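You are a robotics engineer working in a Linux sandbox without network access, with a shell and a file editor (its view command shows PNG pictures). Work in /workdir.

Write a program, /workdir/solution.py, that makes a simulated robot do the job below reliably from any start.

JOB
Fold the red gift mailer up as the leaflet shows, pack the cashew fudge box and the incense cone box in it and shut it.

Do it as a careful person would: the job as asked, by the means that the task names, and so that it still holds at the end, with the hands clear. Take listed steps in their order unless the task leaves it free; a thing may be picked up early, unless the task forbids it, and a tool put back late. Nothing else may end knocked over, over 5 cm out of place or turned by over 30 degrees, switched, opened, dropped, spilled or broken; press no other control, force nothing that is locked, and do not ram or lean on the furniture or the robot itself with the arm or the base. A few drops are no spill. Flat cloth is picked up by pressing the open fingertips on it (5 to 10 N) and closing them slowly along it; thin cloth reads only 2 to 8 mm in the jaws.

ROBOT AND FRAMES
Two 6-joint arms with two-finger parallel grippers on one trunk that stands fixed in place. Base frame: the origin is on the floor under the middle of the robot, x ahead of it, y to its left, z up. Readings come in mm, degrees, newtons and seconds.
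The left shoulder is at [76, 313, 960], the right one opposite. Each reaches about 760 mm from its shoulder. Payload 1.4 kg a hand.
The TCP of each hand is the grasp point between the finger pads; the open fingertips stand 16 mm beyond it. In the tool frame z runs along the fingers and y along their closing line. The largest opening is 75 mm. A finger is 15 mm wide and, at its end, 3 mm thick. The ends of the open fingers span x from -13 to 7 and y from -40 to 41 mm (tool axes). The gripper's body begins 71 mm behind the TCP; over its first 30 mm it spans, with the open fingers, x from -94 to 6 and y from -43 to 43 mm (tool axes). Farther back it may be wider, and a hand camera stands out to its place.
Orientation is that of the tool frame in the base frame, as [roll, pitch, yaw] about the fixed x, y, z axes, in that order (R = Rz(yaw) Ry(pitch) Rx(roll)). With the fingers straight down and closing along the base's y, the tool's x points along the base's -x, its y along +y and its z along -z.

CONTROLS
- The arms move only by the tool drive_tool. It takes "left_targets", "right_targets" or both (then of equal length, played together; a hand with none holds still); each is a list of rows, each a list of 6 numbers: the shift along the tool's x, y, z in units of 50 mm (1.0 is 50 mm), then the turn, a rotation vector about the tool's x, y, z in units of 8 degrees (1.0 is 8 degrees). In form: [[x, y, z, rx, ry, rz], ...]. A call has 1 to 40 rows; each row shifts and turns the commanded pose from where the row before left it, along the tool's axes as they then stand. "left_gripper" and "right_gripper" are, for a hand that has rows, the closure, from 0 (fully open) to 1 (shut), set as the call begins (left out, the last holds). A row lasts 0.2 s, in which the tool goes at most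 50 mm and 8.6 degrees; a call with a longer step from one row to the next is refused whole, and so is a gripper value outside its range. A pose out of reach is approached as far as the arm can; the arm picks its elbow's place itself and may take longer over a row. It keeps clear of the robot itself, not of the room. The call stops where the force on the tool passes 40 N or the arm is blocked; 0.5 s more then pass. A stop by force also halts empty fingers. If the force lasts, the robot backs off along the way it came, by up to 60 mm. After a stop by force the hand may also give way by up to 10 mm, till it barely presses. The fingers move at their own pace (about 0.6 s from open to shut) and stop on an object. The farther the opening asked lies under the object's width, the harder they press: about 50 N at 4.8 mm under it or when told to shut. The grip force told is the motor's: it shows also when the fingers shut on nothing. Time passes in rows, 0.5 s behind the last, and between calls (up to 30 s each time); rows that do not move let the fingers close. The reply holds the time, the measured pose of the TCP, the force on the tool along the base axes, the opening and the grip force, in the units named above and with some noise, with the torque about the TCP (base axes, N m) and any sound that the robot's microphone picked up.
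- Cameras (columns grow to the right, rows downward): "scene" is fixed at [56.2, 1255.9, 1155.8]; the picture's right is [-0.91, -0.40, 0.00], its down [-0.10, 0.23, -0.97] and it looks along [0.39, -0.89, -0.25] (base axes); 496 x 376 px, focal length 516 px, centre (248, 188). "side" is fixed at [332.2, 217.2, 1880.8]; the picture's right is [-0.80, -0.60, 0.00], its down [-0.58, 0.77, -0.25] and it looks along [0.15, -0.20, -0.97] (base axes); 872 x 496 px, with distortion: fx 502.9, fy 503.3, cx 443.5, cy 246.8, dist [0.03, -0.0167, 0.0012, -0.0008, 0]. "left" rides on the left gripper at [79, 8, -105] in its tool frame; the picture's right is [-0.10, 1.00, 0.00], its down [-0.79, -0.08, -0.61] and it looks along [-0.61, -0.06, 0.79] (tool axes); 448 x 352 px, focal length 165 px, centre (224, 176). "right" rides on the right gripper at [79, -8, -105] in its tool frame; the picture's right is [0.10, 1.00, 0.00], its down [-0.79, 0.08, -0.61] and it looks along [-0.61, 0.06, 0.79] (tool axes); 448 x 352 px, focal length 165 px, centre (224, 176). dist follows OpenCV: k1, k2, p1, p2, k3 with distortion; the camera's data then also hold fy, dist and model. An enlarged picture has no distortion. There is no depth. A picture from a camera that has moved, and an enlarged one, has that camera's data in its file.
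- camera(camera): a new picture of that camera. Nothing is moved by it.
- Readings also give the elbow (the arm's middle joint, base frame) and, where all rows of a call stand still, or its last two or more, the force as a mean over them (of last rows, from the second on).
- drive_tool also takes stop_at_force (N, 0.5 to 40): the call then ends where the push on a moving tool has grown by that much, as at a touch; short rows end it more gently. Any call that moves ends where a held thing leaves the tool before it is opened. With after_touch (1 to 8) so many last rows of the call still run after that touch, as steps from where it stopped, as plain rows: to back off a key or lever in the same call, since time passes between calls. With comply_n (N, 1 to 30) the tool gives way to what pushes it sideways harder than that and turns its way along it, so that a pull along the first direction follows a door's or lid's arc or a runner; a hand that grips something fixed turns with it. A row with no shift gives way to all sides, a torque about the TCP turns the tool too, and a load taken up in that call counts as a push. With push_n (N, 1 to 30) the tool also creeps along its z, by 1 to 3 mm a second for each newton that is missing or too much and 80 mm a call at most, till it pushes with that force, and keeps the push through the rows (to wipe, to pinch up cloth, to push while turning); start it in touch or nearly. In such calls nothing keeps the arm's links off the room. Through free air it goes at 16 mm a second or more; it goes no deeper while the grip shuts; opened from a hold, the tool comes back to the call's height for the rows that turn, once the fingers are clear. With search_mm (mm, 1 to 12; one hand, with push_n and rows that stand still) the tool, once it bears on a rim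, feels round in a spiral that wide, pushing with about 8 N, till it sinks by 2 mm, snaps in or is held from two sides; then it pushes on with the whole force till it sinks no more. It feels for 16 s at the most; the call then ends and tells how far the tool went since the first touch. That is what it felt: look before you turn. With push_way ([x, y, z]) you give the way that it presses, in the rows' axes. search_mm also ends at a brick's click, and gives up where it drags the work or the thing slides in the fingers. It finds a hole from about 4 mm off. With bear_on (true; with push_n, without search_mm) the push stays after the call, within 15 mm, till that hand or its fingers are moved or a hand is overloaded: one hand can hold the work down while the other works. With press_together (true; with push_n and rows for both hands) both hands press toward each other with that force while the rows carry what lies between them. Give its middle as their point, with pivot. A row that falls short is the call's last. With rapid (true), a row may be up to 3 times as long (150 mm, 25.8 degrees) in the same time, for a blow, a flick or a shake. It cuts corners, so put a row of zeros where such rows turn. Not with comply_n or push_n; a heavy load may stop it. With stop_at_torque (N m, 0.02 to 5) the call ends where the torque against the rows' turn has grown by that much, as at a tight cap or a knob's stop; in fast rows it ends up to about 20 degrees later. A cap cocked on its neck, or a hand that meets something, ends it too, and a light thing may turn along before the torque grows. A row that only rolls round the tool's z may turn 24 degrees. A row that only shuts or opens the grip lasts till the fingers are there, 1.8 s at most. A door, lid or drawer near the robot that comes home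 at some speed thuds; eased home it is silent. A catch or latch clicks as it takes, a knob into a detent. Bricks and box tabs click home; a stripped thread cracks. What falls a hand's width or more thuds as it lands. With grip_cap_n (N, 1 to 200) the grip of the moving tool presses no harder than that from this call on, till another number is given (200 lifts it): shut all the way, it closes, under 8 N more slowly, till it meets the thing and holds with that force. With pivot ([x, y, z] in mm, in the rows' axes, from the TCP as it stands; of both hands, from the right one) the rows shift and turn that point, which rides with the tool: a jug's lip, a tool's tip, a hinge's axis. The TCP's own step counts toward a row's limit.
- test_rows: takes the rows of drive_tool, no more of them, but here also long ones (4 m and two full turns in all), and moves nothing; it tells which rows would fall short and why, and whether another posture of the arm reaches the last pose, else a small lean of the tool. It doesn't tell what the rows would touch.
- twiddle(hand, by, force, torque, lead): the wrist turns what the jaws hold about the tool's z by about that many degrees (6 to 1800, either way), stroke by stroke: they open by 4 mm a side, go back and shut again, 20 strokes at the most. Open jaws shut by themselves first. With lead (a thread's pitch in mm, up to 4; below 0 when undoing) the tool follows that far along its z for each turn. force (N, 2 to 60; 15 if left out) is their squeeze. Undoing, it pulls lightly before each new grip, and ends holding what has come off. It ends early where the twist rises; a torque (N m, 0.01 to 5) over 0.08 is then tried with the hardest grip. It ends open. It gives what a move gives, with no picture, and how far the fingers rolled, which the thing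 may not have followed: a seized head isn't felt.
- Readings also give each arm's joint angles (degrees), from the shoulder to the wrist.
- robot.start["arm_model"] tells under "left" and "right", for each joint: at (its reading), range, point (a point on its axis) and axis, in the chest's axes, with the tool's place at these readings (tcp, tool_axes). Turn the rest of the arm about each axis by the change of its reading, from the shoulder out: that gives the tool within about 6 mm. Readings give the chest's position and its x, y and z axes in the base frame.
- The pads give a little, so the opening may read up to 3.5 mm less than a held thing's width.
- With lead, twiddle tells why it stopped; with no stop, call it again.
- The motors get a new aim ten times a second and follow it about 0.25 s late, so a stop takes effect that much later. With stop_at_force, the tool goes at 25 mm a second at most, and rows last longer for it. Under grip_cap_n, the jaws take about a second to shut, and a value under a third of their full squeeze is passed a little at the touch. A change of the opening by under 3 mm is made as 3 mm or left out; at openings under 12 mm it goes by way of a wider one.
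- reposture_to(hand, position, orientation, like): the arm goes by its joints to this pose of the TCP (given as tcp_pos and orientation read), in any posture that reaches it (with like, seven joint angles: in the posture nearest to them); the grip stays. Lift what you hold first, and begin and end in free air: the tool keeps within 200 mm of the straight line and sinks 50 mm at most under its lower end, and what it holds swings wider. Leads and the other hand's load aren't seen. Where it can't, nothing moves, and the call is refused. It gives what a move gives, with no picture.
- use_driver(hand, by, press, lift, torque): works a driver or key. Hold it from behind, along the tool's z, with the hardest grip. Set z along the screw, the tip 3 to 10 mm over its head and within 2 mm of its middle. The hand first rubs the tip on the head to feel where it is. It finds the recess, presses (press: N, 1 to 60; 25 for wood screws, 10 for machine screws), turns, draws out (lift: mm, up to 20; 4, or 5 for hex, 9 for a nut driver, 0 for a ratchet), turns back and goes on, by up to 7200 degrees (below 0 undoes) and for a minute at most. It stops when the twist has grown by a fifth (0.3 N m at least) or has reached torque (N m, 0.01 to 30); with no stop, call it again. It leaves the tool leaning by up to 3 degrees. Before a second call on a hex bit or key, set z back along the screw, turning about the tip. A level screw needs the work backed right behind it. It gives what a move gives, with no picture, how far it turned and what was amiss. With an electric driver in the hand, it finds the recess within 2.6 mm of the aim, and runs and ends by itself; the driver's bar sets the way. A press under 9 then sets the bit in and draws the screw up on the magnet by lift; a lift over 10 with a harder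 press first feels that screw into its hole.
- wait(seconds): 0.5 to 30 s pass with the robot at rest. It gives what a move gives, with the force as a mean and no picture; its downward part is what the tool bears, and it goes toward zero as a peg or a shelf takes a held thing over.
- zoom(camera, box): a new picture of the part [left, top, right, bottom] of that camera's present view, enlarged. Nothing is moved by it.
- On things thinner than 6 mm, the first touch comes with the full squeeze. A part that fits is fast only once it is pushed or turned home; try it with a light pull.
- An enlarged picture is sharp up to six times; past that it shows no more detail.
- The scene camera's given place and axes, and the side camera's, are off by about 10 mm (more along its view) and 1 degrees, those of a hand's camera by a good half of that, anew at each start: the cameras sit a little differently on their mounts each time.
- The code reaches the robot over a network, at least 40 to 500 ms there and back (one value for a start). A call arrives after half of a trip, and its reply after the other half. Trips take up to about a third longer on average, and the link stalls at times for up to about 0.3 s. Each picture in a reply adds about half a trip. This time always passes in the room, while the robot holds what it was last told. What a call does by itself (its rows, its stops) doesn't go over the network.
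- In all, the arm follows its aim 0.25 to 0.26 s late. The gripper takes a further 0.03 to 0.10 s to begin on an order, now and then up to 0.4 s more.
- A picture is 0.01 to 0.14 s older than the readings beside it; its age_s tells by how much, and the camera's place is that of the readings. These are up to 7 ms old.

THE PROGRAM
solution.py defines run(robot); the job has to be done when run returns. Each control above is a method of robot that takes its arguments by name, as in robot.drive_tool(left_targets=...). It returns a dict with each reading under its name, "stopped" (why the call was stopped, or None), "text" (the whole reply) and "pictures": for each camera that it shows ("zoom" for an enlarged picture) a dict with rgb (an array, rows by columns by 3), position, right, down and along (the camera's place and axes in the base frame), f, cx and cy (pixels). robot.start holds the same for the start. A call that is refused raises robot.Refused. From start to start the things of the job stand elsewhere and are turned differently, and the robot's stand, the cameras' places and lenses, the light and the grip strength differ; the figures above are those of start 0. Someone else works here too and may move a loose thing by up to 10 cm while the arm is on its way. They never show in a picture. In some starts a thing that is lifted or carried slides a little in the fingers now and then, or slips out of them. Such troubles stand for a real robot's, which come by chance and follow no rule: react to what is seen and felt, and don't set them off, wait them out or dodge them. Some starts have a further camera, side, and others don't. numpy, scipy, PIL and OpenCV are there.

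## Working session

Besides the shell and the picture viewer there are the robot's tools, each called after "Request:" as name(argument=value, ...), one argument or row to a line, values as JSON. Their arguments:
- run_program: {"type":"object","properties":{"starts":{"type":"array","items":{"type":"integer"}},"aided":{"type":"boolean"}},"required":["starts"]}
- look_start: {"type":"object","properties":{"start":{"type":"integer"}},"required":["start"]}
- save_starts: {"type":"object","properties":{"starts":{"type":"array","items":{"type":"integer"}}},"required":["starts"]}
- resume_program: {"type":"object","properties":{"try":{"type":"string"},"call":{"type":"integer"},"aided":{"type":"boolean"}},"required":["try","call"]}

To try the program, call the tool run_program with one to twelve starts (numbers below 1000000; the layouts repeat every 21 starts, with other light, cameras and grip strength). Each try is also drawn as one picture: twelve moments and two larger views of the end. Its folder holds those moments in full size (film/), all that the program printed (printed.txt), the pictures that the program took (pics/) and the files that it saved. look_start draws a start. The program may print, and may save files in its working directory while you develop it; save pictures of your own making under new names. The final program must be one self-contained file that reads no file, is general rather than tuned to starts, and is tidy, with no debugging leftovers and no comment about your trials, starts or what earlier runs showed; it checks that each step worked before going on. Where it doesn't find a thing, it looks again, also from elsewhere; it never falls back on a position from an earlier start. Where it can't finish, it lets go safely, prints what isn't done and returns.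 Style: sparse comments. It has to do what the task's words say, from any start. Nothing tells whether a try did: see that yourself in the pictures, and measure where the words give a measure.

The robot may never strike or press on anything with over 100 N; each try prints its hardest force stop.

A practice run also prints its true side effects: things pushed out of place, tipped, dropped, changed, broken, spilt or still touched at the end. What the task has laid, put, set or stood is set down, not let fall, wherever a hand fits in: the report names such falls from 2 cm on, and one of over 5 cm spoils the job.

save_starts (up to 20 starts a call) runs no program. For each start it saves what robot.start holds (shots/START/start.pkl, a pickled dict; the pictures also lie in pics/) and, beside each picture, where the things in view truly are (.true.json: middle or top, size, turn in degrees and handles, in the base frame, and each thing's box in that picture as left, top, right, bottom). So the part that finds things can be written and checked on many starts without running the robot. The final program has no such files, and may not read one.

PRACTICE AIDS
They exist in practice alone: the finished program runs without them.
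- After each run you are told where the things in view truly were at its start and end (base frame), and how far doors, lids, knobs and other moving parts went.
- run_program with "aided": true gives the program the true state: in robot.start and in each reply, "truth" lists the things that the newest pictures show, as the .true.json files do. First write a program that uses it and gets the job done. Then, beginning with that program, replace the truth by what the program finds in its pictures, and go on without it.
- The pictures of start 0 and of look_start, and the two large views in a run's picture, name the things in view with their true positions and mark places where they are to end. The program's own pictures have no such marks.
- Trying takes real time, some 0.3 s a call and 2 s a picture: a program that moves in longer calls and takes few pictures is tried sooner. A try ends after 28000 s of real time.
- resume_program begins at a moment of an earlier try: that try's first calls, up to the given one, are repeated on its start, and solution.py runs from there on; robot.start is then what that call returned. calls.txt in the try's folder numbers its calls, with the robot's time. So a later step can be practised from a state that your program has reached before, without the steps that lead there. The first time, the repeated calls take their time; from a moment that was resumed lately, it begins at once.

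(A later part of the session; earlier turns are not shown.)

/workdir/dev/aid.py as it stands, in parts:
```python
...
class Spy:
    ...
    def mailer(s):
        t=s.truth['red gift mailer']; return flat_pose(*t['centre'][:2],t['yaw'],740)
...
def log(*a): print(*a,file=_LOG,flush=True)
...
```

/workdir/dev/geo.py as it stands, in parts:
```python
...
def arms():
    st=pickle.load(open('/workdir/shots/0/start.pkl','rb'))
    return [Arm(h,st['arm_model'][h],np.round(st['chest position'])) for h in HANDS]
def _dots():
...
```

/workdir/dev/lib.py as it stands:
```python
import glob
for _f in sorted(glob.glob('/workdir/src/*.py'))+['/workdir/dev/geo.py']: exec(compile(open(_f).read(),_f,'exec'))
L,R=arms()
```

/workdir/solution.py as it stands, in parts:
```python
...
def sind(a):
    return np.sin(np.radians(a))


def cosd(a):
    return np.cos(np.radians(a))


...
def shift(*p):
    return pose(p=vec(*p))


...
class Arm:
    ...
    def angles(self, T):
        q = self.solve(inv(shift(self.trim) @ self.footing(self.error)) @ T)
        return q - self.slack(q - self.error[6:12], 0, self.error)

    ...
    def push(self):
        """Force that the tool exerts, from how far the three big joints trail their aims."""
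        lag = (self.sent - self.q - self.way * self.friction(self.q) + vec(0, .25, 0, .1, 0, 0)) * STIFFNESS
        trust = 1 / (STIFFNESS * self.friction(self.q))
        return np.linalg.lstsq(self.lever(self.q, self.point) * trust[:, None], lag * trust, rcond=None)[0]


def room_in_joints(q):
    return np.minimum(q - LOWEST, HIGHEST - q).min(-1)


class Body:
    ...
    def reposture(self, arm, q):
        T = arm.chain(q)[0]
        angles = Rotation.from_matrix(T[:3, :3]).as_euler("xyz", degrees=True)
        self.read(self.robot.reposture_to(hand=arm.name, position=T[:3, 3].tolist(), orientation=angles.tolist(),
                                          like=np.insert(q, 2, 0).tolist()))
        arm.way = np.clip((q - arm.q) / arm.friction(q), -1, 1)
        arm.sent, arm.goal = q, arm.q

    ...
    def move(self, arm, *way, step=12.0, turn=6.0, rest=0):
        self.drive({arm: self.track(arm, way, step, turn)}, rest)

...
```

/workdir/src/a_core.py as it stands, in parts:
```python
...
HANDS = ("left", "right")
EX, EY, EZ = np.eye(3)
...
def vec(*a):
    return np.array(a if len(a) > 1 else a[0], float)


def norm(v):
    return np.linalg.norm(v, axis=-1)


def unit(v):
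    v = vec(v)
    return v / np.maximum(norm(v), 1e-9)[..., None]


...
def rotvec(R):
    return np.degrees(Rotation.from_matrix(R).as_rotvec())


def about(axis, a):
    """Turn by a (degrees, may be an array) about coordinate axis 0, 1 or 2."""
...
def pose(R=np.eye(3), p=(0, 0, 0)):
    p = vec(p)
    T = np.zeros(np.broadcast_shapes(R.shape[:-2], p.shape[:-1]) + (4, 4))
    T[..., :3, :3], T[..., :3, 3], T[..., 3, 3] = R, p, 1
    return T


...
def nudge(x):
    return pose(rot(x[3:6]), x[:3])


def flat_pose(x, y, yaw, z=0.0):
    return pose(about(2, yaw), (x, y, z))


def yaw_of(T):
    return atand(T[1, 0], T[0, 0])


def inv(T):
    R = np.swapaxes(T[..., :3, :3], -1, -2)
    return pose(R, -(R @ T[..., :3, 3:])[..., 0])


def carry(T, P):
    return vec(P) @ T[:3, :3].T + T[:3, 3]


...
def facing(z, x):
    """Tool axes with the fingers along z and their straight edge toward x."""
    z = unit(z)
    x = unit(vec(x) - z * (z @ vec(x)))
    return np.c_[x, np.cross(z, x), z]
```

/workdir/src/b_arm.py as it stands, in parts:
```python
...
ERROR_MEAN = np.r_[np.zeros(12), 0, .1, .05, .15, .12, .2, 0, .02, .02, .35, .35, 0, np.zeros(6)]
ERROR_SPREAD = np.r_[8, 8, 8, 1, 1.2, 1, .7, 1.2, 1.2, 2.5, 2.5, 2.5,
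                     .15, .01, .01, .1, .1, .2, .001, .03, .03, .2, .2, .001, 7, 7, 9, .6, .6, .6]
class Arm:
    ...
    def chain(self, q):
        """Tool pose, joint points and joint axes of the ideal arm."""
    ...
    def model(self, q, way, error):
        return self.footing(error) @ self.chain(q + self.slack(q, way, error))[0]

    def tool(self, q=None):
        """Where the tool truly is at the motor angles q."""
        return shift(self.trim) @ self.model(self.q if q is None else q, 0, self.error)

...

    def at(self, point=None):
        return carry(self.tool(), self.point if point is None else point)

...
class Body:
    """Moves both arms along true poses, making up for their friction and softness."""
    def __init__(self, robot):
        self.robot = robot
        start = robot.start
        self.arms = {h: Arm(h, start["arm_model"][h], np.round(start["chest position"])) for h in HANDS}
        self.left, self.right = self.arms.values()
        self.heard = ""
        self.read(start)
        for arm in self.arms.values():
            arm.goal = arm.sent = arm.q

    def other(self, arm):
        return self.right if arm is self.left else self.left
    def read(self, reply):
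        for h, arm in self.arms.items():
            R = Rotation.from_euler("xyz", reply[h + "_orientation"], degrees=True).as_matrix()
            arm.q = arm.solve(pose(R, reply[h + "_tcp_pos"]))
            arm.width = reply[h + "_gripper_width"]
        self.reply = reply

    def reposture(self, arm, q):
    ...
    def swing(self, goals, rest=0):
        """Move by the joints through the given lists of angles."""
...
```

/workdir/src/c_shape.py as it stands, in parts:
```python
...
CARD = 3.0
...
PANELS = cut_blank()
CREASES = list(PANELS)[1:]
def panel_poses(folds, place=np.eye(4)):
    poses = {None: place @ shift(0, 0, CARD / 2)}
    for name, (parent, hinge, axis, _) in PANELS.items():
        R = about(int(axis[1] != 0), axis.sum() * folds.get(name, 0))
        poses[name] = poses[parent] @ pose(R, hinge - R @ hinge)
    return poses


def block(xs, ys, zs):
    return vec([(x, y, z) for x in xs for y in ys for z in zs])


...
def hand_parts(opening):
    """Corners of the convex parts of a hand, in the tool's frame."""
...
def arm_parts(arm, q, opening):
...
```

View /tmp/m.png

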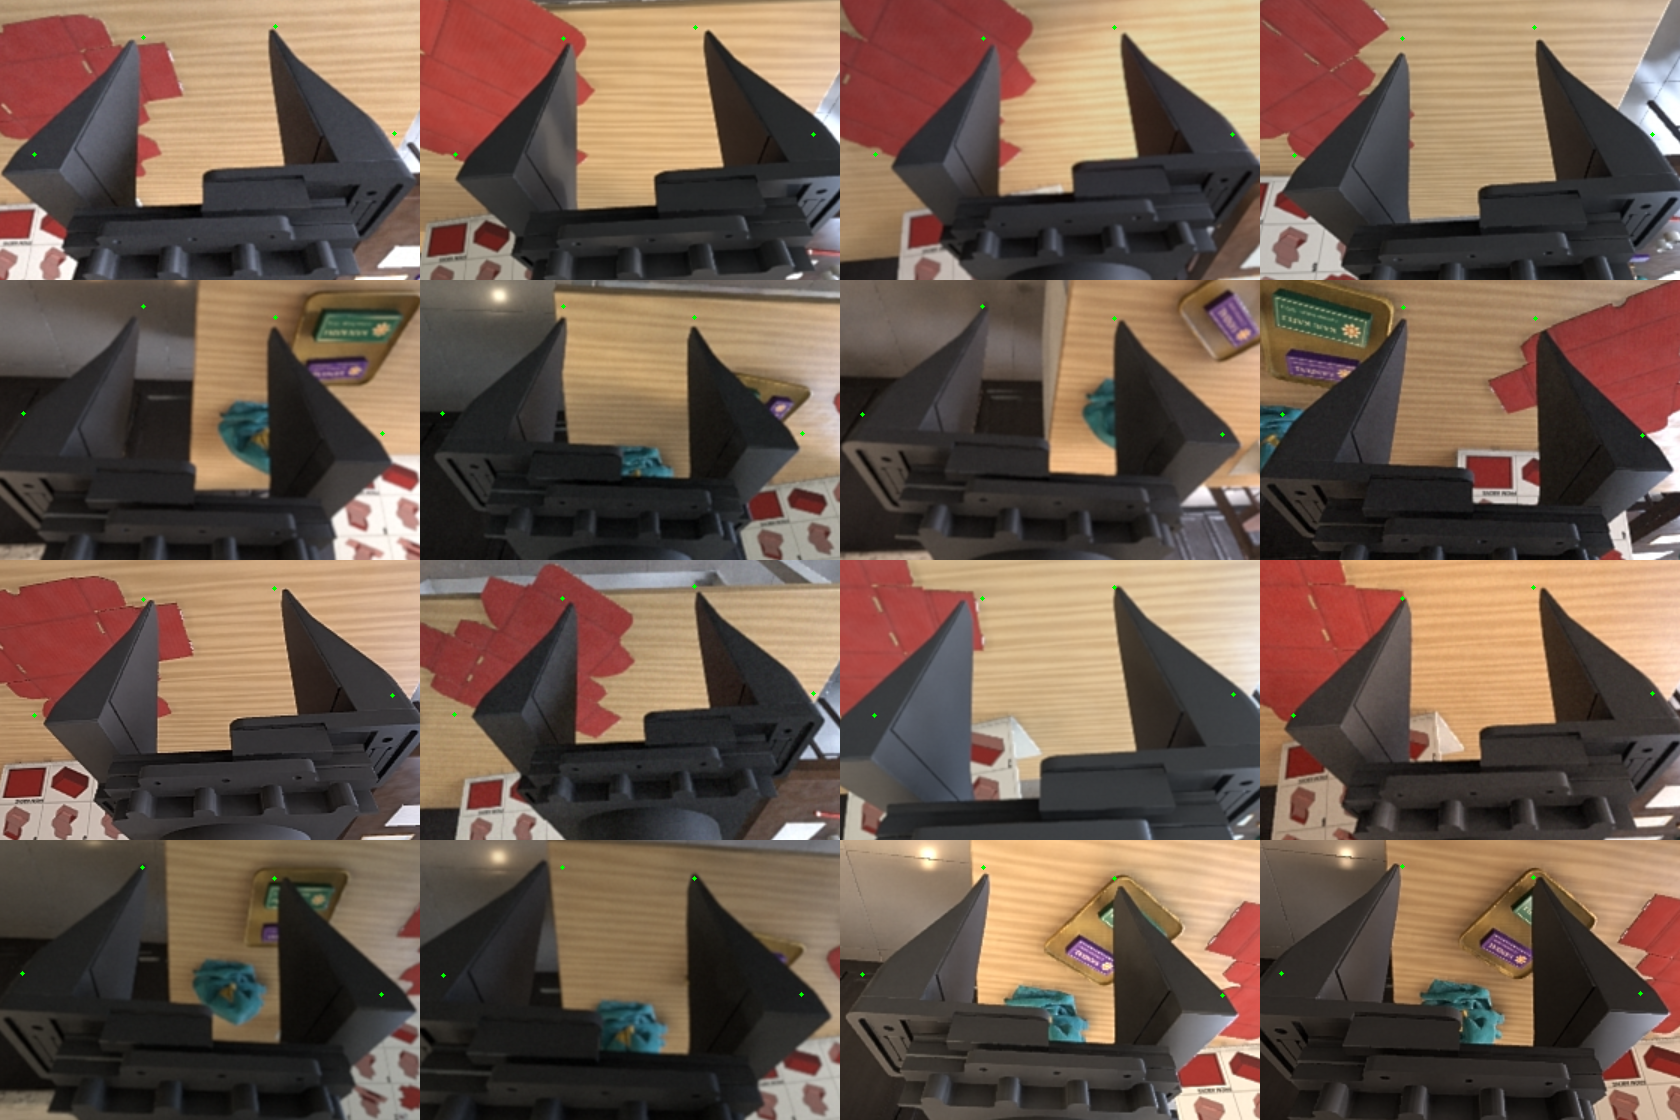

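```bash
cd /workdir && cat > src/d_sight.py <<'EOF'


# ------------------------------------------------------------------- sight

class Mailer:
    def __init__(self, place, folds=None):
        self.place = place
        self.folds = dict.fromkeys(CREASES, 0.0) | (folds or {})

    def bent(self, **folds):
        return Mailer(self.place, self.folds | folds)

    def poses(self):
        return panel_poses(self.folds, self.place)


def rim_points():
    """Points along the panels' edges: the panel's number, the place and the edge's direction."""
    rows = []
    for i, (name, (_, _, _, outline)) in enumerate(PANELS.items()):
        for a, b in zip(outline, np.roll(outline, -1, 0)):
            n = max(1, int(norm(b - a) / 5))
            for p in a + np.outer(np.arange(n) + 0.5, b - a) / n:
                if abs(p[0]) < 234 or not 18 < abs(p[1]) < 46:
                    rows.append((i, p, unit(b - a)))
    return [np.array(column) for column in zip(*rows)]


RIM_PANEL, RIM, RIM_WAY = rim_points()


def on_panels(poses, panel, points, w=1):
    T = np.array([poses[name] for name in PANELS])[panel]
    return (T[:, :3, :3] @ points[..., None])[..., 0] + w * T[:, :3, 3]


def redness(rgb):
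    r, g, b = np.moveaxis(rgb, -1, 0)
    return (r - 1.6 * g + 0.6 * np.minimum(b, g)) / (r + g + b + 30)


def sample(image, xy, outside=0):
    xy = np.float32(np.clip(xy, -9, 9999))
    return cv2.remap(image, xy.reshape(-1, xy.shape[-2], 2), None, cv2.INTER_LINEAR,
                     borderValue=outside).reshape(xy.shape[:-1] + image.shape[2:])


class View:
    def __init__(self, picture):
        self.rgb = np.float32(picture["rgb"])
        self.f = picture["f"]
        self.centre = vec(picture["cx"], picture["cy"]) - 0.5
        self.T = pose(facing(picture["along"], picture["right"]), picture["position"])
        self.hidden = np.zeros(self.rgb.shape[:2], np.uint8)

    def project(self, P, T=None):
        d = carry(inv(self.T if T is None else T), P)
        return d[..., :2] / np.maximum(d[..., 2:], 1e-3) * self.f + self.centre

    def rays(self, xy):
        xy = (vec(xy) - self.centre) / self.f
        return np.concatenate([xy, np.ones_like(xy[..., :1])], -1) @ self.T[:3, :3].T

    def paint(self, image, corners, convex=False):
        """Fill a polygon or a convex body, cut off just ahead of the camera."""
        d = carry(inv(self.T), corners)
        ahead = d[:, 2] > 8
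        if not ahead.all():
            pairs = np.argwhere(np.outer(ahead, ~ahead)) if convex else [(i - 1, i) for i in range(len(d))]
            kept = []
            for i, j in pairs:
                if ahead[i]:
                    kept.append(d[i])
                if ahead[i] != ahead[j]:
                    kept.append(d[i] + (d[j] - d[i]) * (8 - d[i, 2]) / (d[j, 2] - d[i, 2]))
            d = vec(kept)
        if len(d):
            xy = np.int32(8 * (d[:, :2] / d[:, 2:] * self.f + self.centre))
            cv2.fillPoly(image, [cv2.convexHull(xy) if convex else xy], 255, shift=3)

    def hide(self, parts, margin):
        self.hidden[:] = 0
        for part in parts:
            self.paint(self.hidden, part, convex=True)
        self.hidden = cv2.dilate(self.hidden, np.ones((2 * margin + 1,) * 2, np.uint8))

    def sees(self, xy):
        return sample(self.hidden, xy, 255) == 0

    def rim(self, poses):
        """The outer one of the two edges of each cut, with its pixel and outward direction."""
        faces = [RIM + (0, 0, z) for z in (CARD / 2, -CARD / 2)]
        P = [on_panels(poses, RIM_PANEL, p) for p in faces]
        x = [self.project(p) for p in P]
        along = unit(self.project(P[0] + on_panels(poses, RIM_PANEL, RIM_WAY, 0)) - x[0])
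        n = along[:, ::-1] * (1, -1)
        out = self.project(P[0] + on_panels(poses, RIM_PANEL, np.cross(RIM_WAY, EZ), 0)) - x[0]
        n *= np.sign((out * n).sum(1))[:, None]
        upper = (((x[0] - x[1]) * n).sum(1) > 0)[:, None]
        return np.where(upper, *faces), np.where(upper, *x), n

    def match_outline(self, poses, reach):
        """Pair points of the mailer's silhouette with the nearest end of the red."""
        shape = np.zeros_like(self.hidden)
        for name, panel in PANELS.items():
            self.paint(shape, carry(poses[name], panel[3]))
        local, x, n = self.rim(poses)
        probes = x[:, None] + vec(2, 4, 6)[:, None] * n[:, None]
        chosen = np.flatnonzero(self.sees(x) & (sample(shape, probes) < 128).all(1))
        if not len(chosen):
            return RIM_PANEL[chosen], local[chosen], x[chosen], n[chosen], 0
        x, n = x[chosen], n[chosen]
        s = np.arange(-reach - 3, reach + 3.01, 0.5)
        line = x[:, None] + s[:, None] * n[:, None]
        rgb, seen = sample(self.rgb, line), self.sees(line)
        red, green, level = redness(rgb), rgb[..., 1], rgb @ (1, -1.6, 0.6)
        drop = np.maximum(level[:, :-2] - level[:, 2:], 0)
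        score = drop[:, 5:-5] * ((red[:, 2:-10] > 0.17) & (red[:, 10:-2] < 0.12) & seen[:, :-12] & seen[:, 12:]
                                 & (green[:, 12:] > 1.1 * green[:, :-12]))
        k = (score * (1 - 0.5 * (s[6:-6] / reach) ** 2)).argmax(1)
        rows = np.arange(len(k))
        weight = drop[rows[:, None], k[:, None] + np.arange(2, 9)] ** 2 + 1e-9
        found = x + (s[k + 6] + 0.5 * weight @ np.arange(-3, 4) / weight.sum(1))[:, None] * n
        ok = score[rows, k] > 3
        return RIM_PANEL[chosen][ok], local[chosen][ok], found[ok], n[ok], len(chosen)


def robust_step(miss, x, spread, scale):
    """One Gauss-Newton step with outliers weighed down and x held to zero within spread."""
    e = miss(x)
    J = np.stack([(miss(x + d) - e) / 0.01 for d in 0.01 * np.eye(len(x))], -1)
    step = np.zeros(len(x))
    for wide in (8, 4, 2, 1, 1, 1):
        w = 1 / ((wide * scale) ** 2 + (e + J @ step) ** 2)
        H = J.T @ (J * w[:, None]) + np.diag(spread ** -2.0)
        step = -np.linalg.solve(H, J.T @ (w * e) + x / spread ** 2)
    return x + step, H, e + J @ step


def locate_camera(view, mailer, reaches=(24, 18, 12, 8, 5, 3, 3)):
    """Correct a view's pose by the mailer; tells how well that pins it, or None."""
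    poses, guess, x = mailer.poses(), view.T, np.zeros(6)
    for reach in reaches:
        panel, local, found, n, sought = view.match_outline(poses, reach)
        if len(panel) < 40:
            break
        P = on_panels(poses, panel, local)
        x, H, e = robust_step(lambda d: ((view.project(P, guess @ nudge(d)) - found) * n).sum(1),
                              x, vec(20, 20, 20, 5, 5, 5), reach / 8)
        view.T = guess @ nudge(x)
    else:
        if (np.abs(e) < 1).sum() > max(60, 0.6 * sought):
            return H
    view.T = guess


def table_grid(z, cell):
    x, y = np.meshgrid(np.arange(0, 1000, cell), np.arange(-700, 900, cell))
    return np.stack([x, y, z + 0 * x], -1)


def spot_blank(view, z, cell=8):
    """The flat blank's rough place in one view, and how well it fits."""
    grid = table_grid(z, cell)
    xy = view.project(grid)
    red = np.float32(view.sees(xy) * np.where(redness(sample(view.rgb, xy)) > 0.16, 1, -1))
    half, best = 350 // cell, (0, None)
    for yaw in range(0, 360, 5):
        shape = np.zeros((2 * half + 1,) * 2, np.float32)
        for panel in PANELS.values():
            cv2.fillPoly(shape, [np.int32(8 * ((panel[3] @ about(2, yaw).T)[:, :2] / cell + half))], 1, shift=3)
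        pattern = 2 * shape - cv2.dilate(shape, cv2.getStructuringElement(cv2.MORPH_ELLIPSE, (11, 11)))
        score = cv2.filter2D(red, -1, pattern / np.abs(pattern).sum(), borderType=cv2.BORDER_CONSTANT)
        at = np.unravel_index(score.argmax(), score.shape)
        if score[at] > best[0]:
            best = score[at], flat_pose(*grid[at][:2], yaw, z)
    return best


APEX = vec([(0, -38.5, 16), (0, 38.5, 16)])


def find_fingertips(views, mount):
    """Pixels of the open fingers' ends, which stay dark whatever passes behind them."""
    bright = np.quantile([view.rgb[..., 0] for view in views], 0.7, axis=0).astype(np.float32)
    view, tips = views[0], []
    for apex in APEX:
        x = view.project(apex, mount)
        ahead = unit(x - view.project(apex + (0, apex[1] / 12, -20), mount))
        a, b = np.meshgrid(np.arange(-22, 22, 0.25), np.arange(-34, 20, 0.25))
        xy = x + a[..., None] * ahead[::-1] * (1, -1) + b[..., None] * ahead
        patch = sample(bright, xy)
        dark = np.uint8(patch < (np.quantile(patch, 0.03) + np.quantile(patch, 0.5)) / 2)
        labels = cv2.connectedComponents(dark)[1]
        finger = labels == 1 + np.bincount(labels[0], minlength=2)[1:].argmax()
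        if not finger.any() or finger[-1].any():
            return None
        end = b[finger].max()
        tips.append(xy[finger & (b > end - 2)].mean(0) + 0.75 * ahead)
    return vec(tips)
EOF
cat > src/e_gauge.py <<'EOF'


# ------------------------------------------------------------- calibration

PARK = vec(-25, 0, 85, 70, 90, 0)
DIRECTIONS = unit(np.random.default_rng(0).normal(size=(400, 3)))


def gap_between(parts, others):
    low = vec([(p @ DIRECTIONS.T).min(0) for p in parts])
    high = vec([(p @ DIRECTIONS.T).max(0) for p in others])
    return (low[:, None] - high).max(2).min()


def take_view(body, arm, margin=4):
    view = View(body.robot.camera(camera=arm.name)["pictures"][arm.name])
    view.T = arm.eye()
    other = body.other(arm)
    view.hide([carry(arm.tool(), part) for part in hand_parts(arm.width)[:-2]]
              + arm_parts(arm, arm.q, arm.width)[-6:] + arm_parts(other, other.q, other.width), margin)
    return view


def viewpoints(arm, mailer, lens, count):
    """Postures, as unlike as may be, from which the hand's camera sees the blank."""
    table = mailer.place[2, 3]
    hull = np.r_[block((-96, 7), (-60, 60), (-82, 16)), block([102], (-20, 20), (-133, -96))]

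    def safe(q):
        T = arm.chain(q)[0]
        P = hull @ np.swapaxes(T[..., :3, :3], -1, -2) + T[..., None, :3, 3]
        return ((P[..., 2] > table + 70) & (P[..., 0] > 170) & (P[..., 0] < 590) & (arm.side * P[..., 1] > -230)).all(-1)

    q = np.random.default_rng(1).uniform((-45, 0, 35, -20, 35, -105), (70, 85, 150, 80, 145, 105), (12000, 6))
    q = q[safe(q)]
    rim = carry(mailer.place, RIM[::12])
    eyes = arm.chain(q)[0] @ arm.mount
    worth = vec([lens.sees(lens.project(rim, T)).mean() - norm(rim - T[:3, 3]).mean() / 1500 for T in eyes])
    q = q[np.argsort(-worth)[:len(q) // 4]]
    tour = [arm.goal]
    for _ in range(count):
        novelty = norm((q[:, None] - tour) / (30, 30, 40, 25, 25, 70)).min(1)
        tour += [next((stop for stop in q[np.argsort(-novelty)] if safe(np.linspace(tour[-1], stop, 12)[1:]).all()),
                      tour[-1])]
    return tour[1:]


class Gauge:
    """Learns the true geometry of the arms from what their cameras see of the blank."""

    def __init__(self, body):
        self.body = body
        self.places = []
        self.sights = {arm: [] for arm in body.arms.values()}
        self.tips = {}

    def note(self, arm, view, mailer):
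        H = locate_camera(view, mailer)
        if H is not None:
            doubt = 6 * np.linalg.inv(H) + np.diag(vec(.5, .5, .5, .15, .15, .15) ** 2)
            self.sights[arm].append((arm.q, arm.way[0], len(self.places) - 1, inv(mailer.place) @ view.T,
                                     np.linalg.cholesky(np.linalg.inv(doubt)).T))
        return H is not None

    def misfit(self, arm, error, places):
        out = [(error - ERROR_MEAN) / ERROR_SPREAD]
        if self.sights[arm]:
            q, way, which, seen, weight = (np.array(column) for column in zip(*self.sights[arm]))
            D = inv(places[which] @ seen) @ arm.model(q, way, error) @ arm.mount @ nudge(error[24:])
            out.append((weight @ np.c_[D[:, :3, 3], rotvec(D[:, :3, :3])][..., None]).ravel())
        if arm in self.tips:
            lens, pixels = self.tips[arm]
            out.append((lens.project(APEX, arm.mount @ nudge(error[24:])) - pixels).ravel() / 0.25)
        return np.concatenate(out)

    def solve(self):
        """Fit both arms and the places where the blank has lain; gives its present place."""
        arms, n = list(self.sights), len(ERROR_MEAN)

        def places(x):
            return np.array([flat_pose(*p) for p in x[2 * n:].reshape(-1, 4)])

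        def misfit(x):
            return np.concatenate([self.misfit(arm, x[i * n:i * n + n], places(x)) for i, arm in enumerate(arms)])

        x = np.concatenate([arm.error for arm in arms] + [(*T[:2, 3], yaw_of(T), T[2, 3]) for T in self.places])
        x = least_squares(misfit, x, loss="soft_l1", f_scale=3, x_scale="jac", max_nfev=10, ftol=1e-3).x
        for i, arm in enumerate(arms):
            arm.error = x[i * n:i * n + n]
        self.places = list(places(x))
        return self.places[-1]

    def tour(self, arm, mailer, lens, count):
        views = []
        for q in viewpoints(arm, mailer, lens, count):
            self.body.swing({arm: [q]}, rest=1)
            views.append(take_view(self.body, arm, 12))
            if self.note(arm, views[-1], mailer) and len(self.sights[arm]) in (2, 4):
                mailer.place = self.solve()
        tips = find_fingertips(views, arm.mount)
        if tips is not None:
            self.tips[arm] = lens, tips
        self.body.swing({arm: [np.r_[arm.goal[0], PARK[1:]], PARK]})
        mailer.place = self.solve()
EOF
python3 - <<'EOF'
s=open('/workdir/src/b_arm.py').read()
s=s.replace('''    def at(self, point=None):''','''    def eye(self, q=None):
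        return self.tool(q) @ self.mount @ nudge(self.error[24:])

    def at(self, point=None):''')
s=s.replace('''        for arm in self.arms.values():
            arm.goal = arm.sent = arm.q

''','''        for h, arm in self.arms.items():
            arm.goal = arm.sent = arm.q
            picture = start["pictures"][h]
            arm.mount = inv(arm.chain(arm.q)[0]) @ pose(facing(picture["along"], picture["right"]), picture["position"])

''')
open('/workdir/src/b_arm.py','w').write(s)
s=open('/workdir/dev/geo.py').read()
s=s.replace("""    return [Arm(h,st['arm_model'][h],np.round(st['chest position'])) for h in HANDS]""","""    class X: start=st
    return list(Body(X).arms.values())""")
open('/workdir/dev/geo.py','w').write(s)
EOF
cat > /tmp/t.py <<'EOF'
exec(open('/workdir/dev/lib.py').read())
import time
st=pickle.load(open('/workdir/shots/0/start.pkl','rb')); PO=pickle.load(open('/workdir/dev/poses.pkl','rb'))
print(L.tool(PARK),L.eye(PARK))
# best survey posture: sees all layouts' blanks
for a in (L,R):
    v=View(st['pictures'][a.name]); v.T=a.eye(); v.hide([carry(a.tool(),p) for p in hand_parts(75)[:-2]]+arm_parts(a,a.q,75)[-6:],12)
    rim=np.array([carry(flat_pose(*PO[i][:3],740),RIM[::12]) for i in range(20)])
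    q=np.random.default_rng(1).uniform((-25,-40,40,20,70,-10),(70,30,120,80,110,10),(3000,6)); T=a.chain(q)[0]
    ok=(T[:,2,3]>930)&(T[:,0,3]>170); q=q[ok]; E=T[ok]@a.mount
    w=vec([v.sees(v.project(rim,e)).mean(1).min()-norm(rim-e[:3,3]).mean()/1500 for e in E])
    for i in np.argsort(-w)[:4]: print(a.name,q[i],w[i],E[i][:3,3],E[i][:3,2],v.sees(v.project(rim,E[i])).mean(1).min())
    t=time.time(); V=viewpoints(a,Mailer(flat_pose(*PO[9][:3],740)),v,10); print(time.time()-t)
    for x in V: print(x,a.eye(x)[:3,3],round(v.sees(v.project(rim[9],a.eye(x))).mean(),2))
EOF
python3 /tmp/t.py
```

```text
[[  -0.8   -0.4    0.4  349.2]
 [  -0.4    0.9    0.2  434.9]
 [  -0.4   -0.    -0.9 1066.6]
 [   0.     0.     0.     1. ]] [[  -0.3    0.5    0.8  242. ]
 [   0.9    0.1    0.3  393.7]
 [   0.     0.9   -0.5 1130.7]
 [   0.     0.     0.     1. ]]
left [ 15.2 -38.8 118.7  71.4  89.6   1.1] 0.4606735864968951 [ 102.7  293.7 1091. ] [ 0.9 -0.3 -0.4] 0.8247422680412371
left [-14.8 -37.8 110.5  79.6  90.8  -1.9] 0.45663289212764263 [  84.9  320.  1123. ] [ 0.9  0.2 -0.4] 0.845360824742268
left [-22.1  -0.7  94.5  75.6  79.8  -9. ] 0.4530117150327815 [ 214.9  380.1 1109.7] [ 0.8  0.  -0.6] 0.7938144329896907
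left [ -2.9 -27.2 111.1  67.5  93.3  -6.9] 0.45074929149242526 [ 153.5  330.7 1106. ] [ 0.9 -0.  -0.4] 0.8041237113402062
0.1042792797088623
[ 48.4   7.4 140.4 -19.2 143.3 -74.2] [ 302.9  207.5 1016. ] 0.41
[-28.7   2.3 147.1 -17.   40.7  -8.7] [268.9 382.1 863.9] 0.56
[ 61.2  23.8  89.2  70.1 143.7  94.6] [214.9 -32.  950.5] 0.87
[  44.7   54.8   47.9   69.6  120.2 -100.7] [ 528.3   23.5 1050.4] 0.81
[ 25.8  11.6 116.1  23.4  76.   77.6] [ 295.1   43.4 1006.1] 0.35
[-16.2  35.1  98.6  76.3  37.5  96.5] [ 467.2  290.5 1032.7] 0.38
[ -32.7   24.1   95.4   35.2   35.5 -100.3] [456.2 578.4 956.1] 0.59
[ 36.3   8.7 133.2  59.3 144.7 -89.6] [ 342.   242.4 1052.3] 0.63
[-13.3  21.5 114.   42.8 134.9  38.1] [289.2 347.7 903.1] 0.25
[  8.5  11.1 144.2 -19.8 142.7  98. ] [429.3 218.5 876.3] 0.36
right [ 34.4 -37.6 105.1  68.1  91.8  -9.5] 0.4818802613456319 [ 134.8 -284.2 1139.5] [ 0.7  0.7 -0.2] 0.979381443298969
right [ 54.1 -36.4 106.2  68.8 107.    3.3] 0.47983844858594915 [ 114.4 -255.2 1133.7] [ 0.7  0.7 -0.2] 0.9690721649484536
right [ 42.3 -25.7 115.8  50.   88.1  -5. ] 0.4765977881255744 [ 177.4 -214.6 1076.1] [ 0.6  0.8 -0.2] 0.9072164948453608
right [ 39.6 -34.   96.   77.1  92.    2.9] 0.47048975729872744 [ 105.2 -266.7 1165.2] [ 0.8  0.6 -0.2] 0.979381443298969
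0.10029006004333496
[ 64.8   5.5 117.4 -11.7 139.8  -9.7] [256.  -33.3 993.5] 0.41
[ 18.2   1.8 136.2  -8.4  39.8  81.8] [ 246.8 -108.9 1047.9] 0.94
[ 67.   39.   38.3  77.9 127.4 -47.8] [ 308.1   -3.1 1184.6] 0.61
[38.3 43.3 42.9 79.4 39.3 84.5] [ 320.4   63.  1201.9] 0.45
[  36.    23.2   63.    10.5   69.3 -103.3] [ 549.7  -53.  1287.6] 0.62
[36.6  0.3 92.1 47.6 83.1 65.3] [ 234.1  -28.3 1141.7] 0.6
[  6.3   5.5  70.3  72.9  35.4 -99.2] [ 457.2 -276.4 1175.6] 0.94
[-22.6  22.5 101.1  56.4  35.5  87.8] [ 426.4 -322.1 1106. ] 0.7
[-18.1  10.9 129.3  19.3  46.5 -56.3] [ 314.8 -420.3  868. ] 0.67
[ 51.3  55.3  49.4  62.7  72.2 -67.5] [435.1  21.1 931.5] 0.75
```

```bash
cd /workdir && python3 - <<'EOF'
s=open('/workdir/src/e_gauge.py').read()
s=s.replace("PARK = vec(-25, 0, 85, 70, 90, 0)","PARK = vec(0, -25, 110, 72, 90, 0)").replace("> -230","> -150")
s=s.replace("q = q[safe(q)]","q = q[safe(q) & (arm.chain(q)[0][:, 2, 3] < table + 190)]").replace("(12000, 6)","(20000, 6)").replace("len(q) // 4","len(q) // 3")
s=s.replace("(70, 85, 150, 80, 145, 105)","(70, 85, 140, 80, 140, 105)").replace("(-45, 0, 35, -20, 35, -105)","(-45, 0, 32, 0, 40, -105)")
s+='''
    def calibrate(self):
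        body = self.body
        arms = sorted(body.arms.values(), key=lambda arm: arm.side * arm.at()[1])
        for arm in arms:
            body.reposture(arm, PARK)
        lenses = {arm: take_view(body, arm, 12) for arm in arms}
        score, place = max((spot_blank(view, 740) for view in lenses.values()), key=lambda found: found[0])
        mailer = Mailer(place)
        self.places.append(place)
        for arm in body.arms.values():
            self.note(arm, lenses[arm], mailer)
        mailer.place = self.solve()
        for arm in body.arms.values():
            self.tour(arm, mailer, lenses[arm], 10)
        return mailer
'''
open('/workdir/src/e_gauge.py','w').write(s)
EOF
cat src/*.py dev/aid.py - > solution.py <<'EOF'
def run(robot):
    r=Spy(robot); b=Body(r); g=Gauge(b); REC=[]
    n0=Gauge.note
    def note(s,arm,view,m):
        T=view.T.copy(); ok=n0(s,arm,view,m); D=inv(T)@view.T; log(r.n,arm.name,ok,D[:3,3],rotvec(D[:3,:3])); return ok
    Gauge.note=note
    m=g.calibrate(); log(m.place[:3,3],yaw_of(m.place),r.line(),time.time()-r.t0)
    for a in b.arms.values():
        log(a.error); log(g.misfit(a,a.error,np.array(g.places))[30:])
        for tilt,roll,uv in ((0,0,(0,0)),(25,0,(0,0)),(25,90,(0,0)),(40,-90,(0,0)),(5,90,(0,0)),(5,-90,(0,0))):
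            P=carry(m.place,RIM*.7); p=P[np.abs(norm((P-a.root)[:,:2])-430-4*tilt).argmin()]
            out=unit((p-a.root)*(1,1,0)); T=pose(facing(out*sind(tilt)-EZ*cosd(tilt),-out)@about(2,roll),p)
            q=a.angles(shift(0,0,70)@T)
            if room_in_joints(q)<2: continue
            a.opening=0; b.swing({a:[q]}); b.move(a,shift(0,0,12)@T,(shift(0,0,3)@T,vec(0,0,-4)),step=6); h=a.at()[2]-m.place[2,3]; q=a.q; F=a.push()[2]
            b.move(a,(shift(0,0,3)@T,vec(0,0,-12))); log(a.name,tilt,roll,round(h,1),round(F),round(a.at()[2]-m.place[2,3],1)); REC.append((a.name,q,h))
            b.move(a,shift(0,0,70)@T,step=25)
        b.swing({a:[np.r_[a.goal[0],PARK[1:]],PARK]})
    pickle.dump(dict(places=g.places,sights={a.name:s for a,s in g.sights.items()},tips={a.name:s[1] for a,s in g.tips.items()},err={h:a.error for h,a in b.arms.items()},mount={h:a.mount for h,a in b.arms.items()},touch=REC),open('cal.pkl','wb'))
EOF
python3 dev/dry.py 2>&1 | tail -9; head -5 /tmp/log.txt
```

```text
dry ok
4 left False [0. 0. 0.] [0. 0. 0.]
4 right False [0. 0. 0.] [0. 0. 0.]
6 left False [0. 0. 0.] [0. 0. 0.]
8 left False [0. 0. 0.] [0. 0. 0.]
10 left False [0. 0. 0.] [0. 0. 0.]
```

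Request:
run_program(
  starts=[1002,9,1,14],
  aided=true,
)

```text
start 1002: the program ran to its end; ended at 199 s after 96 calls; force stops 0; side effects: none; picture: runs/019_start1002/film.png
truly, at the start (base frame, mm): red gift mailer middle [409.0, 59.0, 741.0], turned -99.0 degrees; cashew fudge box middle [378.0, -343.0, 753.0], turned -124.0 degrees; red gift mailer inside top [413.0, 58.0, 743.0], turned -99.0 degrees; incense cone box middle [456.0, -393.0, 752.0], turned -119.0 degrees; red gift mailer left inner wall middle [439.0, 261.0, 741.0], turned to 0.0 degrees (shut 90.0, open 0.0); red gift mailer left front ear middle [337.0, 199.0, 741.0], turned to -0.0 degrees (shut 90.0, open 0.0); red gift mailer left wall top middle [434.0, 227.0, 741.0], turned to 0.0 degrees (shut 90.0, open 0.0); red gift mailer left outer wall middle [429.0, 192.0, 741.0], turned to 0.0 degrees (shut 90.0, open 0.0); gold gift tray middle [416.0, -367.0, 746.0], turned -122.0 degrees; red gift mailer left back ear middle [519.0, 171.0, 741.0], turned to 0.0 degrees (shut 90.0, open 0.0); red gift mailer front wall middle [317.0, 73.0, 741.0], turned to 0.0 degrees (shut 90.0, open 0.0)
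truly, at the end (base frame, mm): red gift mailer middle [387.0, 52.0, 742.0], turned -99.0 degrees; cashew fudge box middle [378.0, -343.0, 753.0], turned -124.0 degrees; red gift mailer inside top [391.0, 51.0, 743.0], turned -99.0 degrees; incense cone box middle [456.0, -393.0, 752.0], turned -119.0 degrees; red gift mailer left front ear middle [315.0, 192.0, 742.0], turned to 0.0 degrees (shut 90.0, open 0.0); gold gift tray middle [416.0, -367.0, 746.0], turned -122.0 degrees; red gift mailer left inner wall middle [418.0, 254.0, 742.0], turned to 0.0 degrees (shut 90.0, open 0.0); red gift mailer right inner wall middle [356.0, -150.0, 742.0], turned to -0.0 degrees (shut 90.0, open 0.0); red gift mailer left wall top middle [412.0, 220.0, 742.0], turned to 0.0 degrees (shut 90.0, open 0.0); red gift mailer left outer wall middle [407.0, 185.0, 742.0], turned to 0.0 degrees (shut 90.0, open 0.0); red gift mailer right wall top middle [361.0, -116.0, 742.0], turned to 0.0 degrees (shut 90.0, open 0.0); red gift mailer right front ear middle [277.0, -60.0, 742.0], turned to 0.0 degrees (shut 90.0, open 0.0); red gift mailer right outer wall middle [366.0, -81.0, 742.0], turned to 0.0 degrees (shut 90.0, open 0.0); red gift mailer front wall middle [295.0, 66.0, 742.0], turned to 0.0 degrees (shut 90.0, open 0.0); red gift mailer left back ear middle [497.0, 164.0, 742.0], turned to 0.0 degrees (shut 90.0, open 0.0); red gift mailer right back ear middle [458.0, -88.0, 742.0], turned to 0.0 degrees (shut 90.0, open 0.0)
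truly, parts that move: red gift mailer left inner wall turns from 90 (shut) to 0 (open) degrees: 0 at the start, 0 to 0 on the way, 0 at the end; red gift mailer left front ear turns from 90 (shut) to 0 (open) degrees: -0 at the start, -0 to -0 on the way, 0 at the end; red gift mailer left wall top turns from 90 (shut) to 0 (open) degrees: 0 at the start, 0 to 0 on the way, 0 at the end; red gift mailer left outer wall turns from 90 (shut) to 0 (open) degrees: 0 at the start, 0 to 0 on the way, 0 at the end; red gift mailer left back ear turns from 90 (shut) to 0 (open) degrees: 0 at the start, 0 to 0 on the way, 0 at the end; red gift mailer front wall turns from 90 (shut) to 0 (open) degrees: 0 at the start, 0 to 0 on the way, 0 at the end; red gift mailer right inner wall turns from 90 (shut) to 0 (open) degrees: 0 at the start, 0 to 0 on the way, -0 at the end; red gift mailer right wall top turns from 90 (shut) to 0 (open) degrees: 0 at the start, 0 to 0 on the way, 0 at the end

start 9: the program crashed; ended at 139 s after 78 calls; force stops 0; side effects: gift box right side is still touched; picture: runs/019_start9/film.png
truly, at the start (base frame, mm): red gift mailer middle [415.0, 355.0, 741.0], turned -148.0 degrees; cashew fudge box middle [334.0, -117.0, 753.0], turned -99.0 degrees; red gift mailer inside top [417.0, 351.0, 743.0], turned -148.0 degrees; incense cone box middle [427.0, -128.0, 752.0], turned -94.0 degrees; red gift mailer right outer wall middle [300.0, 284.0, 741.0], turned to 0.0 degrees (shut 90.0, open 0.0); red gift mailer right front ear middle [258.0, 366.0, 741.0], turned to -0.0 degrees (shut 90.0, open 0.0); red gift mailer right wall top middle [270.0, 266.0, 741.0], turned to 0.0 degrees (shut 90.0, open 0.0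); red gift mailer front wall middle [366.0, 434.0, 741.0], turned to 0.0 degrees (shut 90.0, open 0.0); red gift mailer right back ear middle [355.0, 210.0, 741.0], turned to 0.0 degrees (shut 90.0, open 0.0); red gift mailer back wall middle [464.0, 275.0, 741.0], turned to -0.0 degrees (shut 90.0, open 0.0); red gift mailer right inner wall middle [241.0, 248.0, 741.0], turned to 0.0 degrees (shut 90.0, open 0.0); red gift mailer right lid wing middle [414.0, 136.0, 741.0], turned to 0.0 degrees (shut 90.0, open 0.0); red gift mailer left outer wall middle [530.0, 426.0, 741.0], turned to 0.0 degrees (shut 90.0, open 0.0); red gift mailer lid middle [512.0, 198.0, 741.0], turned to 0.0 degrees (shut 90.0, open 0.0); red gift mailer left front ear middle [475.0, 500.0, 741.0], turned to -0.0 degrees (shut 90.0, open 0.0); red gift mailer left back ear middle [572.0, 344.0, 741.0], turned to 0.0 degrees (shut 90.0, open 0.0)
truly, at the end (base frame, mm): red gift mailer middle [397.0, 344.0, 742.0], turned -146.0 degrees; cashew fudge box middle [334.0, -117.0, 753.0], turned -99.0 degrees; red gift mailer inside top [399.0, 341.0, 743.0], turned -146.0 degrees; incense cone box middle [427.0, -128.0, 752.0], turned -94.0 degrees; red gift mailer right back ear middle [342.0, 197.0, 742.0], turned to 0.0 degrees (shut 90.0, open 0.0); red gift mailer right outer wall middle [285.0, 269.0, 741.0], turned to -0.0 degrees (shut 90.0, open 0.0); red gift mailer right wall top middle [256.0, 250.0, 741.0], turned to 0.2 degrees (shut 90.0, open 0.0); red gift mailer right inner wall middle [227.0, 231.0, 742.0], turned to -0.0 degrees (shut 90.0, open 0.0); red gift mailer right lid wing middle [404.0, 126.0, 742.0], turned to 0.0 degrees (shut 90.0, open 0.0); red gift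 mailer back wall middle [449.0, 266.0, 741.0], turned to 0.0 degrees (shut 90.0, open 0.0); red gift mailer right front ear middle [240.0, 350.0, 742.0], turned to 0.0 degrees (shut 90.0, open 0.0); red gift mailer lid middle [499.0, 190.0, 741.0], turned to 0.0 degrees (shut 90.0, open 0.0); red gift mailer front wall middle [346.0, 421.0, 742.0], turned to 0.0 degrees (shut 90.0, open 0.0); red gift mailer tuck flap middle [548.0, 117.0, 742.0], turned to -0.0 degrees (shut 90.0, open 0.0); red gift mailer left back ear middle [554.0, 338.0, 742.0], turned to 0.0 degrees (shut 90.0, open 0.0); red gift mailer left outer wall middle [509.0, 419.0, 742.0], turned to -0.0 degrees (shut 90.0, open 0.0)
truly, parts that move: red gift mailer right outer wall turns from 90 (shut) to 0 (open) degrees: 0 at the start, 0 to 0 on the way, -0 at the end; red gift mailer right front ear turns from 90 (shut) to 0 (open) degrees: -0 at the start, -0 to -0 on the way, 0 at the end; red gift mailer right wall top turns from 90 (shut) to 0 (open) degrees: 0 at the start, 0 to 0.2 on the way, 0.2 at the end; red gift mailer front wall turns from 90 (shut) to 0 (open) degrees: 0 at the start, 0 to 0 on the way, 0 at the end; red gift mailer right back ear turns from 90 (shut) to 0 (open) degrees: 0 at the start, 0 to 0 on the way, 0 at the end; red gift mailer back wall turns from 90 (shut) to 0 (open) degrees: -0 at the start, -0 to -0 on the way, 0 at the end; red gift mailer right inner wall turns from 90 (shut) to 0 (open) degrees: 0 at the start, 0 to 0 on the way, -0 at the end; red gift mailer right lid wing turns from 90 (shut) to 0 (open) degrees: 0 at the start, 0 to 0 on the way, 0 at the end
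Traceback (most recent call last):
  File "solution.py", line 800, in run
    b.move(a,(shift(0,0,3)@T,vec(0,0,-12))); log(a.name,tilt,roll,round(h,1),round(F),round(a.at()[2]-m.place[2,3],1)); REC.append((a.name,q,h))
    ~~~~~~^^^^^^^^^^^^^^^^^^^^^^^^^^^^^^^^^
  File "solution.py", line 326, in move
    self.drive({arm: self.track(arm, way, step, turn)}, rest)
    ~~~~~~~~~~^^^^^^^^^^^^^^^^^^^^^^^^^^^^^^^^^^^^^^^^^^^^^^^
  File "solution.py", line 306, in drive
    raise Failed("an arm was stopped: " + str(self.reply["stopped"] or "out of reach"))
<run_path>.Failed: an arm was stopped: out of reach

start 1: the program ran to its end; ended at 147 s after 84 calls; force stops 0; side effects: none; picture: runs/019_start1/film.png
truly, at the start (base frame, mm): red gift mailer middle [571.0, 233.0, 741.0], turned 50.0 degrees; cashew fudge box middle [582.0, -180.0, 753.0], turned -15.0 degrees; red gift mailer inside top [568.0, 235.0, 743.0], turned 50.0 degrees; incense cone box middle [602.0, -90.0, 752.0], turned -10.0 degrees; red gift mailer tuck flap middle [361.0, 406.0, 741.0], turned to -0.0 degrees (shut 90.0, open 0.0); red gift mailer right lid wing middle [502.0, 440.0, 741.0], turned to 0.0 degrees (shut 90.0, open 0.0); red gift mailer lid middle [429.0, 350.0, 741.0], turned to 0.0 degrees (shut 90.0, open 0.0); red gift mailer left lid wing middle [355.0, 262.0, 741.0], turned to 0.0 degrees (shut 90.0, open 0.0); red gift mailer right back ear middle [582.0, 389.0, 741.0], turned to 0.0 degrees (shut 90.0, open 0.0); red gift mailer back wall middle [499.0, 292.0, 741.0], turned to -0.0 degrees (shut 90.0, open 0.0); red gift mailer left back ear middle [419.0, 193.0, 741.0], turned to 0.0 degrees (shut 90.0, open 0.0)
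truly, at the end (base frame, mm): red gift mailer middle [551.0, 225.0, 742.0], turned 51.0 degrees; cashew fudge box middle [582.0, -180.0, 753.0], turned -15.0 degrees; red gift mailer inside top [548.0, 228.0, 743.0], turned 51.0 degrees; incense cone box middle [602.0, -90.0, 752.0], turned -10.0 degrees; red gift mailer left lid wing middle [334.0, 253.0, 742.0], turned to 0.0 degrees (shut 90.0, open 0.0); red gift mailer tuck flap middle [340.0, 397.0, 742.0], turned to 0.0 degrees (shut 90.0, open 0.0); red gift mailer lid middle [408.0, 342.0, 742.0], turned to -0.0 degrees (shut 90.0, open 0.0); red gift mailer left back ear middle [399.0, 185.0, 742.0], turned to 0.0 degrees (shut 90.0, open 0.0); red gift mailer back wall middle [479.0, 284.0, 742.0], turned to -0.0 degrees (shut 90.0, open 0.0); red gift mailer right lid wing middle [480.0, 432.0, 742.0], turned to 0.0 degrees (shut 90.0, open 0.0); red gift mailer left outer wall middle [465.0, 121.0, 742.0], turned to 0.0 degrees (shut 90.0, open 0.0); red gift mailer left wall top middle [443.0, 94.0, 742.0], turned to -0.0 degrees (shut 90.0, open 0.0); red gift mailer left inner wall middle [422.0, 67.0, 742.0], turned to 0.0 degrees (shut 90.0, open 0.0); red gift mailer right back ear middle [560.0, 382.0, 742.0], turned to 0.0 degrees (shut 90.0, open 0.0)
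truly, parts that move: red gift mailer tuck flap turns from 90 (shut) to 0 (open) degrees: -0 at the start, -0 to -0 on the way, 0 at the end; red gift mailer right lid wing turns from 90 (shut) to 0 (open) degrees: 0 at the start, 0 to 0 on the way, 0 at the end; red gift mailer lid turns from 90 (shut) to 0 (open) degrees: 0 at the start, 0 to 0 on the way, -0 at the end; red gift mailer left lid wing turns from 90 (shut) to 0 (open) degrees: 0 at the start, 0 to 0 on the way, 0 at the end; red gift mailer right back ear turns from 90 (shut) to 0 (open) degrees: 0 at the start, 0 to 0 on the way, 0 at the end; red gift mailer back wall turns from 90 (shut) to 0 (open) degrees: -0 at the start, -0 to -0 on the way, -0 at the end; red gift mailer left back ear turns from 90 (shut) to 0 (open) degrees: 0 at the start, 0 to 0 on the way, 0 at the end; red gift mailer left outer wall turns from 90 (shut) to 0 (open) degrees: 0 at the start, 0 to 0 on the way, 0 at the end

start 14: the program crashed; ended at 141 s after 81 calls; force stops 0; side effects: gift box is still touched; picture: runs/019_start14/film.png
truly, at the start (base frame, mm): red gift mailer middle [395.0, 202.0, 741.0], turned 0.0 degrees; cashew fudge box middle [389.0, -85.0, 753.0], turned 72.0 degrees; red gift mailer inside top [395.0, 206.0, 743.0], turned 0.0 degrees; incense cone box middle [300.0, -59.0, 752.0], turned 77.0 degrees; gold gift tray middle [346.0, -72.0, 746.0], turned 74.0 degrees; red gift mailer left lid wing middle [280.0, 388.0, 741.0], turned to 0.0 degrees (shut 90.0, open 0.0); red gift mailer front wall middle [395.0, 109.0, 741.0], turned to 0.0 degrees (shut 90.0, open 0.0); red gift mailer left front ear middle [267.0, 111.0, 741.0], turned to -0.0 degrees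 (shut 90.0, open 0.0); red gift mailer tuck flap middle [396.0, 474.0, 741.0], turned to -0.0 degrees (shut 90.0, open 0.0); red gift mailer lid middle [396.0, 387.0, 741.0], turned to 0.0 degrees (shut 90.0, open 0.0); red gift mailer left back ear middle [268.0, 294.0, 741.0], turned to 0.0 degrees (shut 90.0, open 0.0); red gift mailer right front ear middle [522.0, 110.0, 741.0], turned to -0.0 degrees (shut 90.0, open 0.0); red gift mailer left outer wall middle [260.0, 203.0, 741.0], turned to -0.0 degrees (shut 90.0, open 0.0); red gift mailer left wall top middle [225.0, 203.0, 741.0], turned to -0.0 degrees (shut 90.0, open 0.0); red gift mailer back wall middle [395.0, 295.0, 741.0], turned to -0.0 degrees (shut 90.0, open 0.0); red gift mailer left inner wall middle [191.0, 203.0, 741.0], turned to -0.0 degrees (shut 90.0, open 0.0)
truly, at the end (base frame, mm): red gift mailer middle [380.0, 202.0, 741.0], turned -2.0 degrees; cashew fudge box middle [389.0, -85.0, 753.0], turned 72.0 degrees; red gift mailer inside top [380.0, 206.0, 743.0], turned -2.0 degrees; incense cone box middle [300.0, -59.0, 752.0], turned 77.0 degrees; red gift mailer left outer wall middle [245.0, 205.0, 742.0], turned to 0.0 degrees (shut 90.0, open 0.0); red gift mailer left back ear middle [255.0, 297.0, 742.0], turned to 0.0 degrees (shut 90.0, open 0.0); red gift mailer back wall middle [382.0, 295.0, 741.0], turned to 0.0 degrees (shut 90.0, open 0.0); red gift mailer left wall top middle [210.0, 206.0, 742.0], turned to -0.0 degrees (shut 90.0, open 0.0); red gift mailer left inner wall middle [176.0, 207.0, 742.0], turned to -0.0 degrees (shut 90.0, open 0.0); red gift mailer left front ear middle [250.0, 113.0, 742.0], turned to 0.0 degrees (shut 90.0, open 0.0); red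 gift mailer front wall middle [377.0, 109.0, 742.0], turned to 0.0 degrees (shut 90.0, open 0.0); red gift mailer left lid wing middle [269.0, 390.0, 742.0], turned to 0.0 degrees (shut 90.0, open 0.0); red gift mailer lid middle [385.0, 386.0, 741.0], turned to 0.0 degrees (shut 90.0, open 0.0); red gift mailer right back ear middle [509.0, 290.0, 742.0], turned to 0.0 degrees (shut 90.0, open 0.0); red gift mailer right outer wall middle [515.0, 198.0, 742.0], turned to 0.0 degrees (shut 90.0, open 0.0); red gift mailer right front ear middle [505.0, 106.0, 742.0], turned to 0.0 degrees (shut 90.0, open 0.0)
truly, parts that move: red gift mailer left lid wing turns from 90 (shut) to 0 (open) degrees: 0 at the start, 0 to 0 on the way, 0 at the end; red gift mailer front wall turns from 90 (shut) to 0 (open) degrees: 0 at the start, 0 to 0 on the way, 0 at the end; red gift mailer left front ear turns from 90 (shut) to 0 (open) degrees: -0 at the start, -0 to -0 on the way, 0 at the end; red gift mailer tuck flap turns from 90 (shut) to 0 (open) degrees: -0 at the start, -0 to -0 on the way, 0 at the end; red gift mailer lid turns from 90 (shut) to 0 (open) degrees: 0 at the start, 0 to 0 on the way, 0 at the end; red gift mailer left back ear turns from 90 (shut) to 0 (open) degrees: 0 at the start, 0 to 0 on the way, 0 at the end; red gift mailer right front ear turns from 90 (shut) to 0 (open) degrees: -0 at the start, -0 to -0 on the way, 0 at the end; red gift mailer left outer wall turns from 90 (shut) to 0 (open) degrees: -0 at the start, -0 to -0 on the way, 0 at the end
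Traceback (most recent call last):
  File "solution.py", line 799, in run
    a.opening=0; b.swing({a:[q]}); b.move(a,shift(0,0,12)@T,(shift(0,0,3)@T,vec(0,0,-4)),step=6); h=a.at()[2]-m.place[2,3]; q=a.q; F=a.push()[2]
                                   ~~~~~~^^^^^^^^^^^^^^^^^^^^^^^^^^^^^^^^^^^^^^^^^^^^^^^^^^^^^^^
  File "solution.py", line 326, in move
    self.drive({arm: self.track(arm, way, step, turn)}, rest)
    ~~~~~~~~~~^^^^^^^^^^^^^^^^^^^^^^^^^^^^^^^^^^^^^^^^^^^^^^^
  File "solution.py", line 306, in drive
    raise Failed("an arm was stopped: " + str(self.reply["stopped"] or "out of reach"))
<run_path>.Failed: an arm was stopped: out of reach
```

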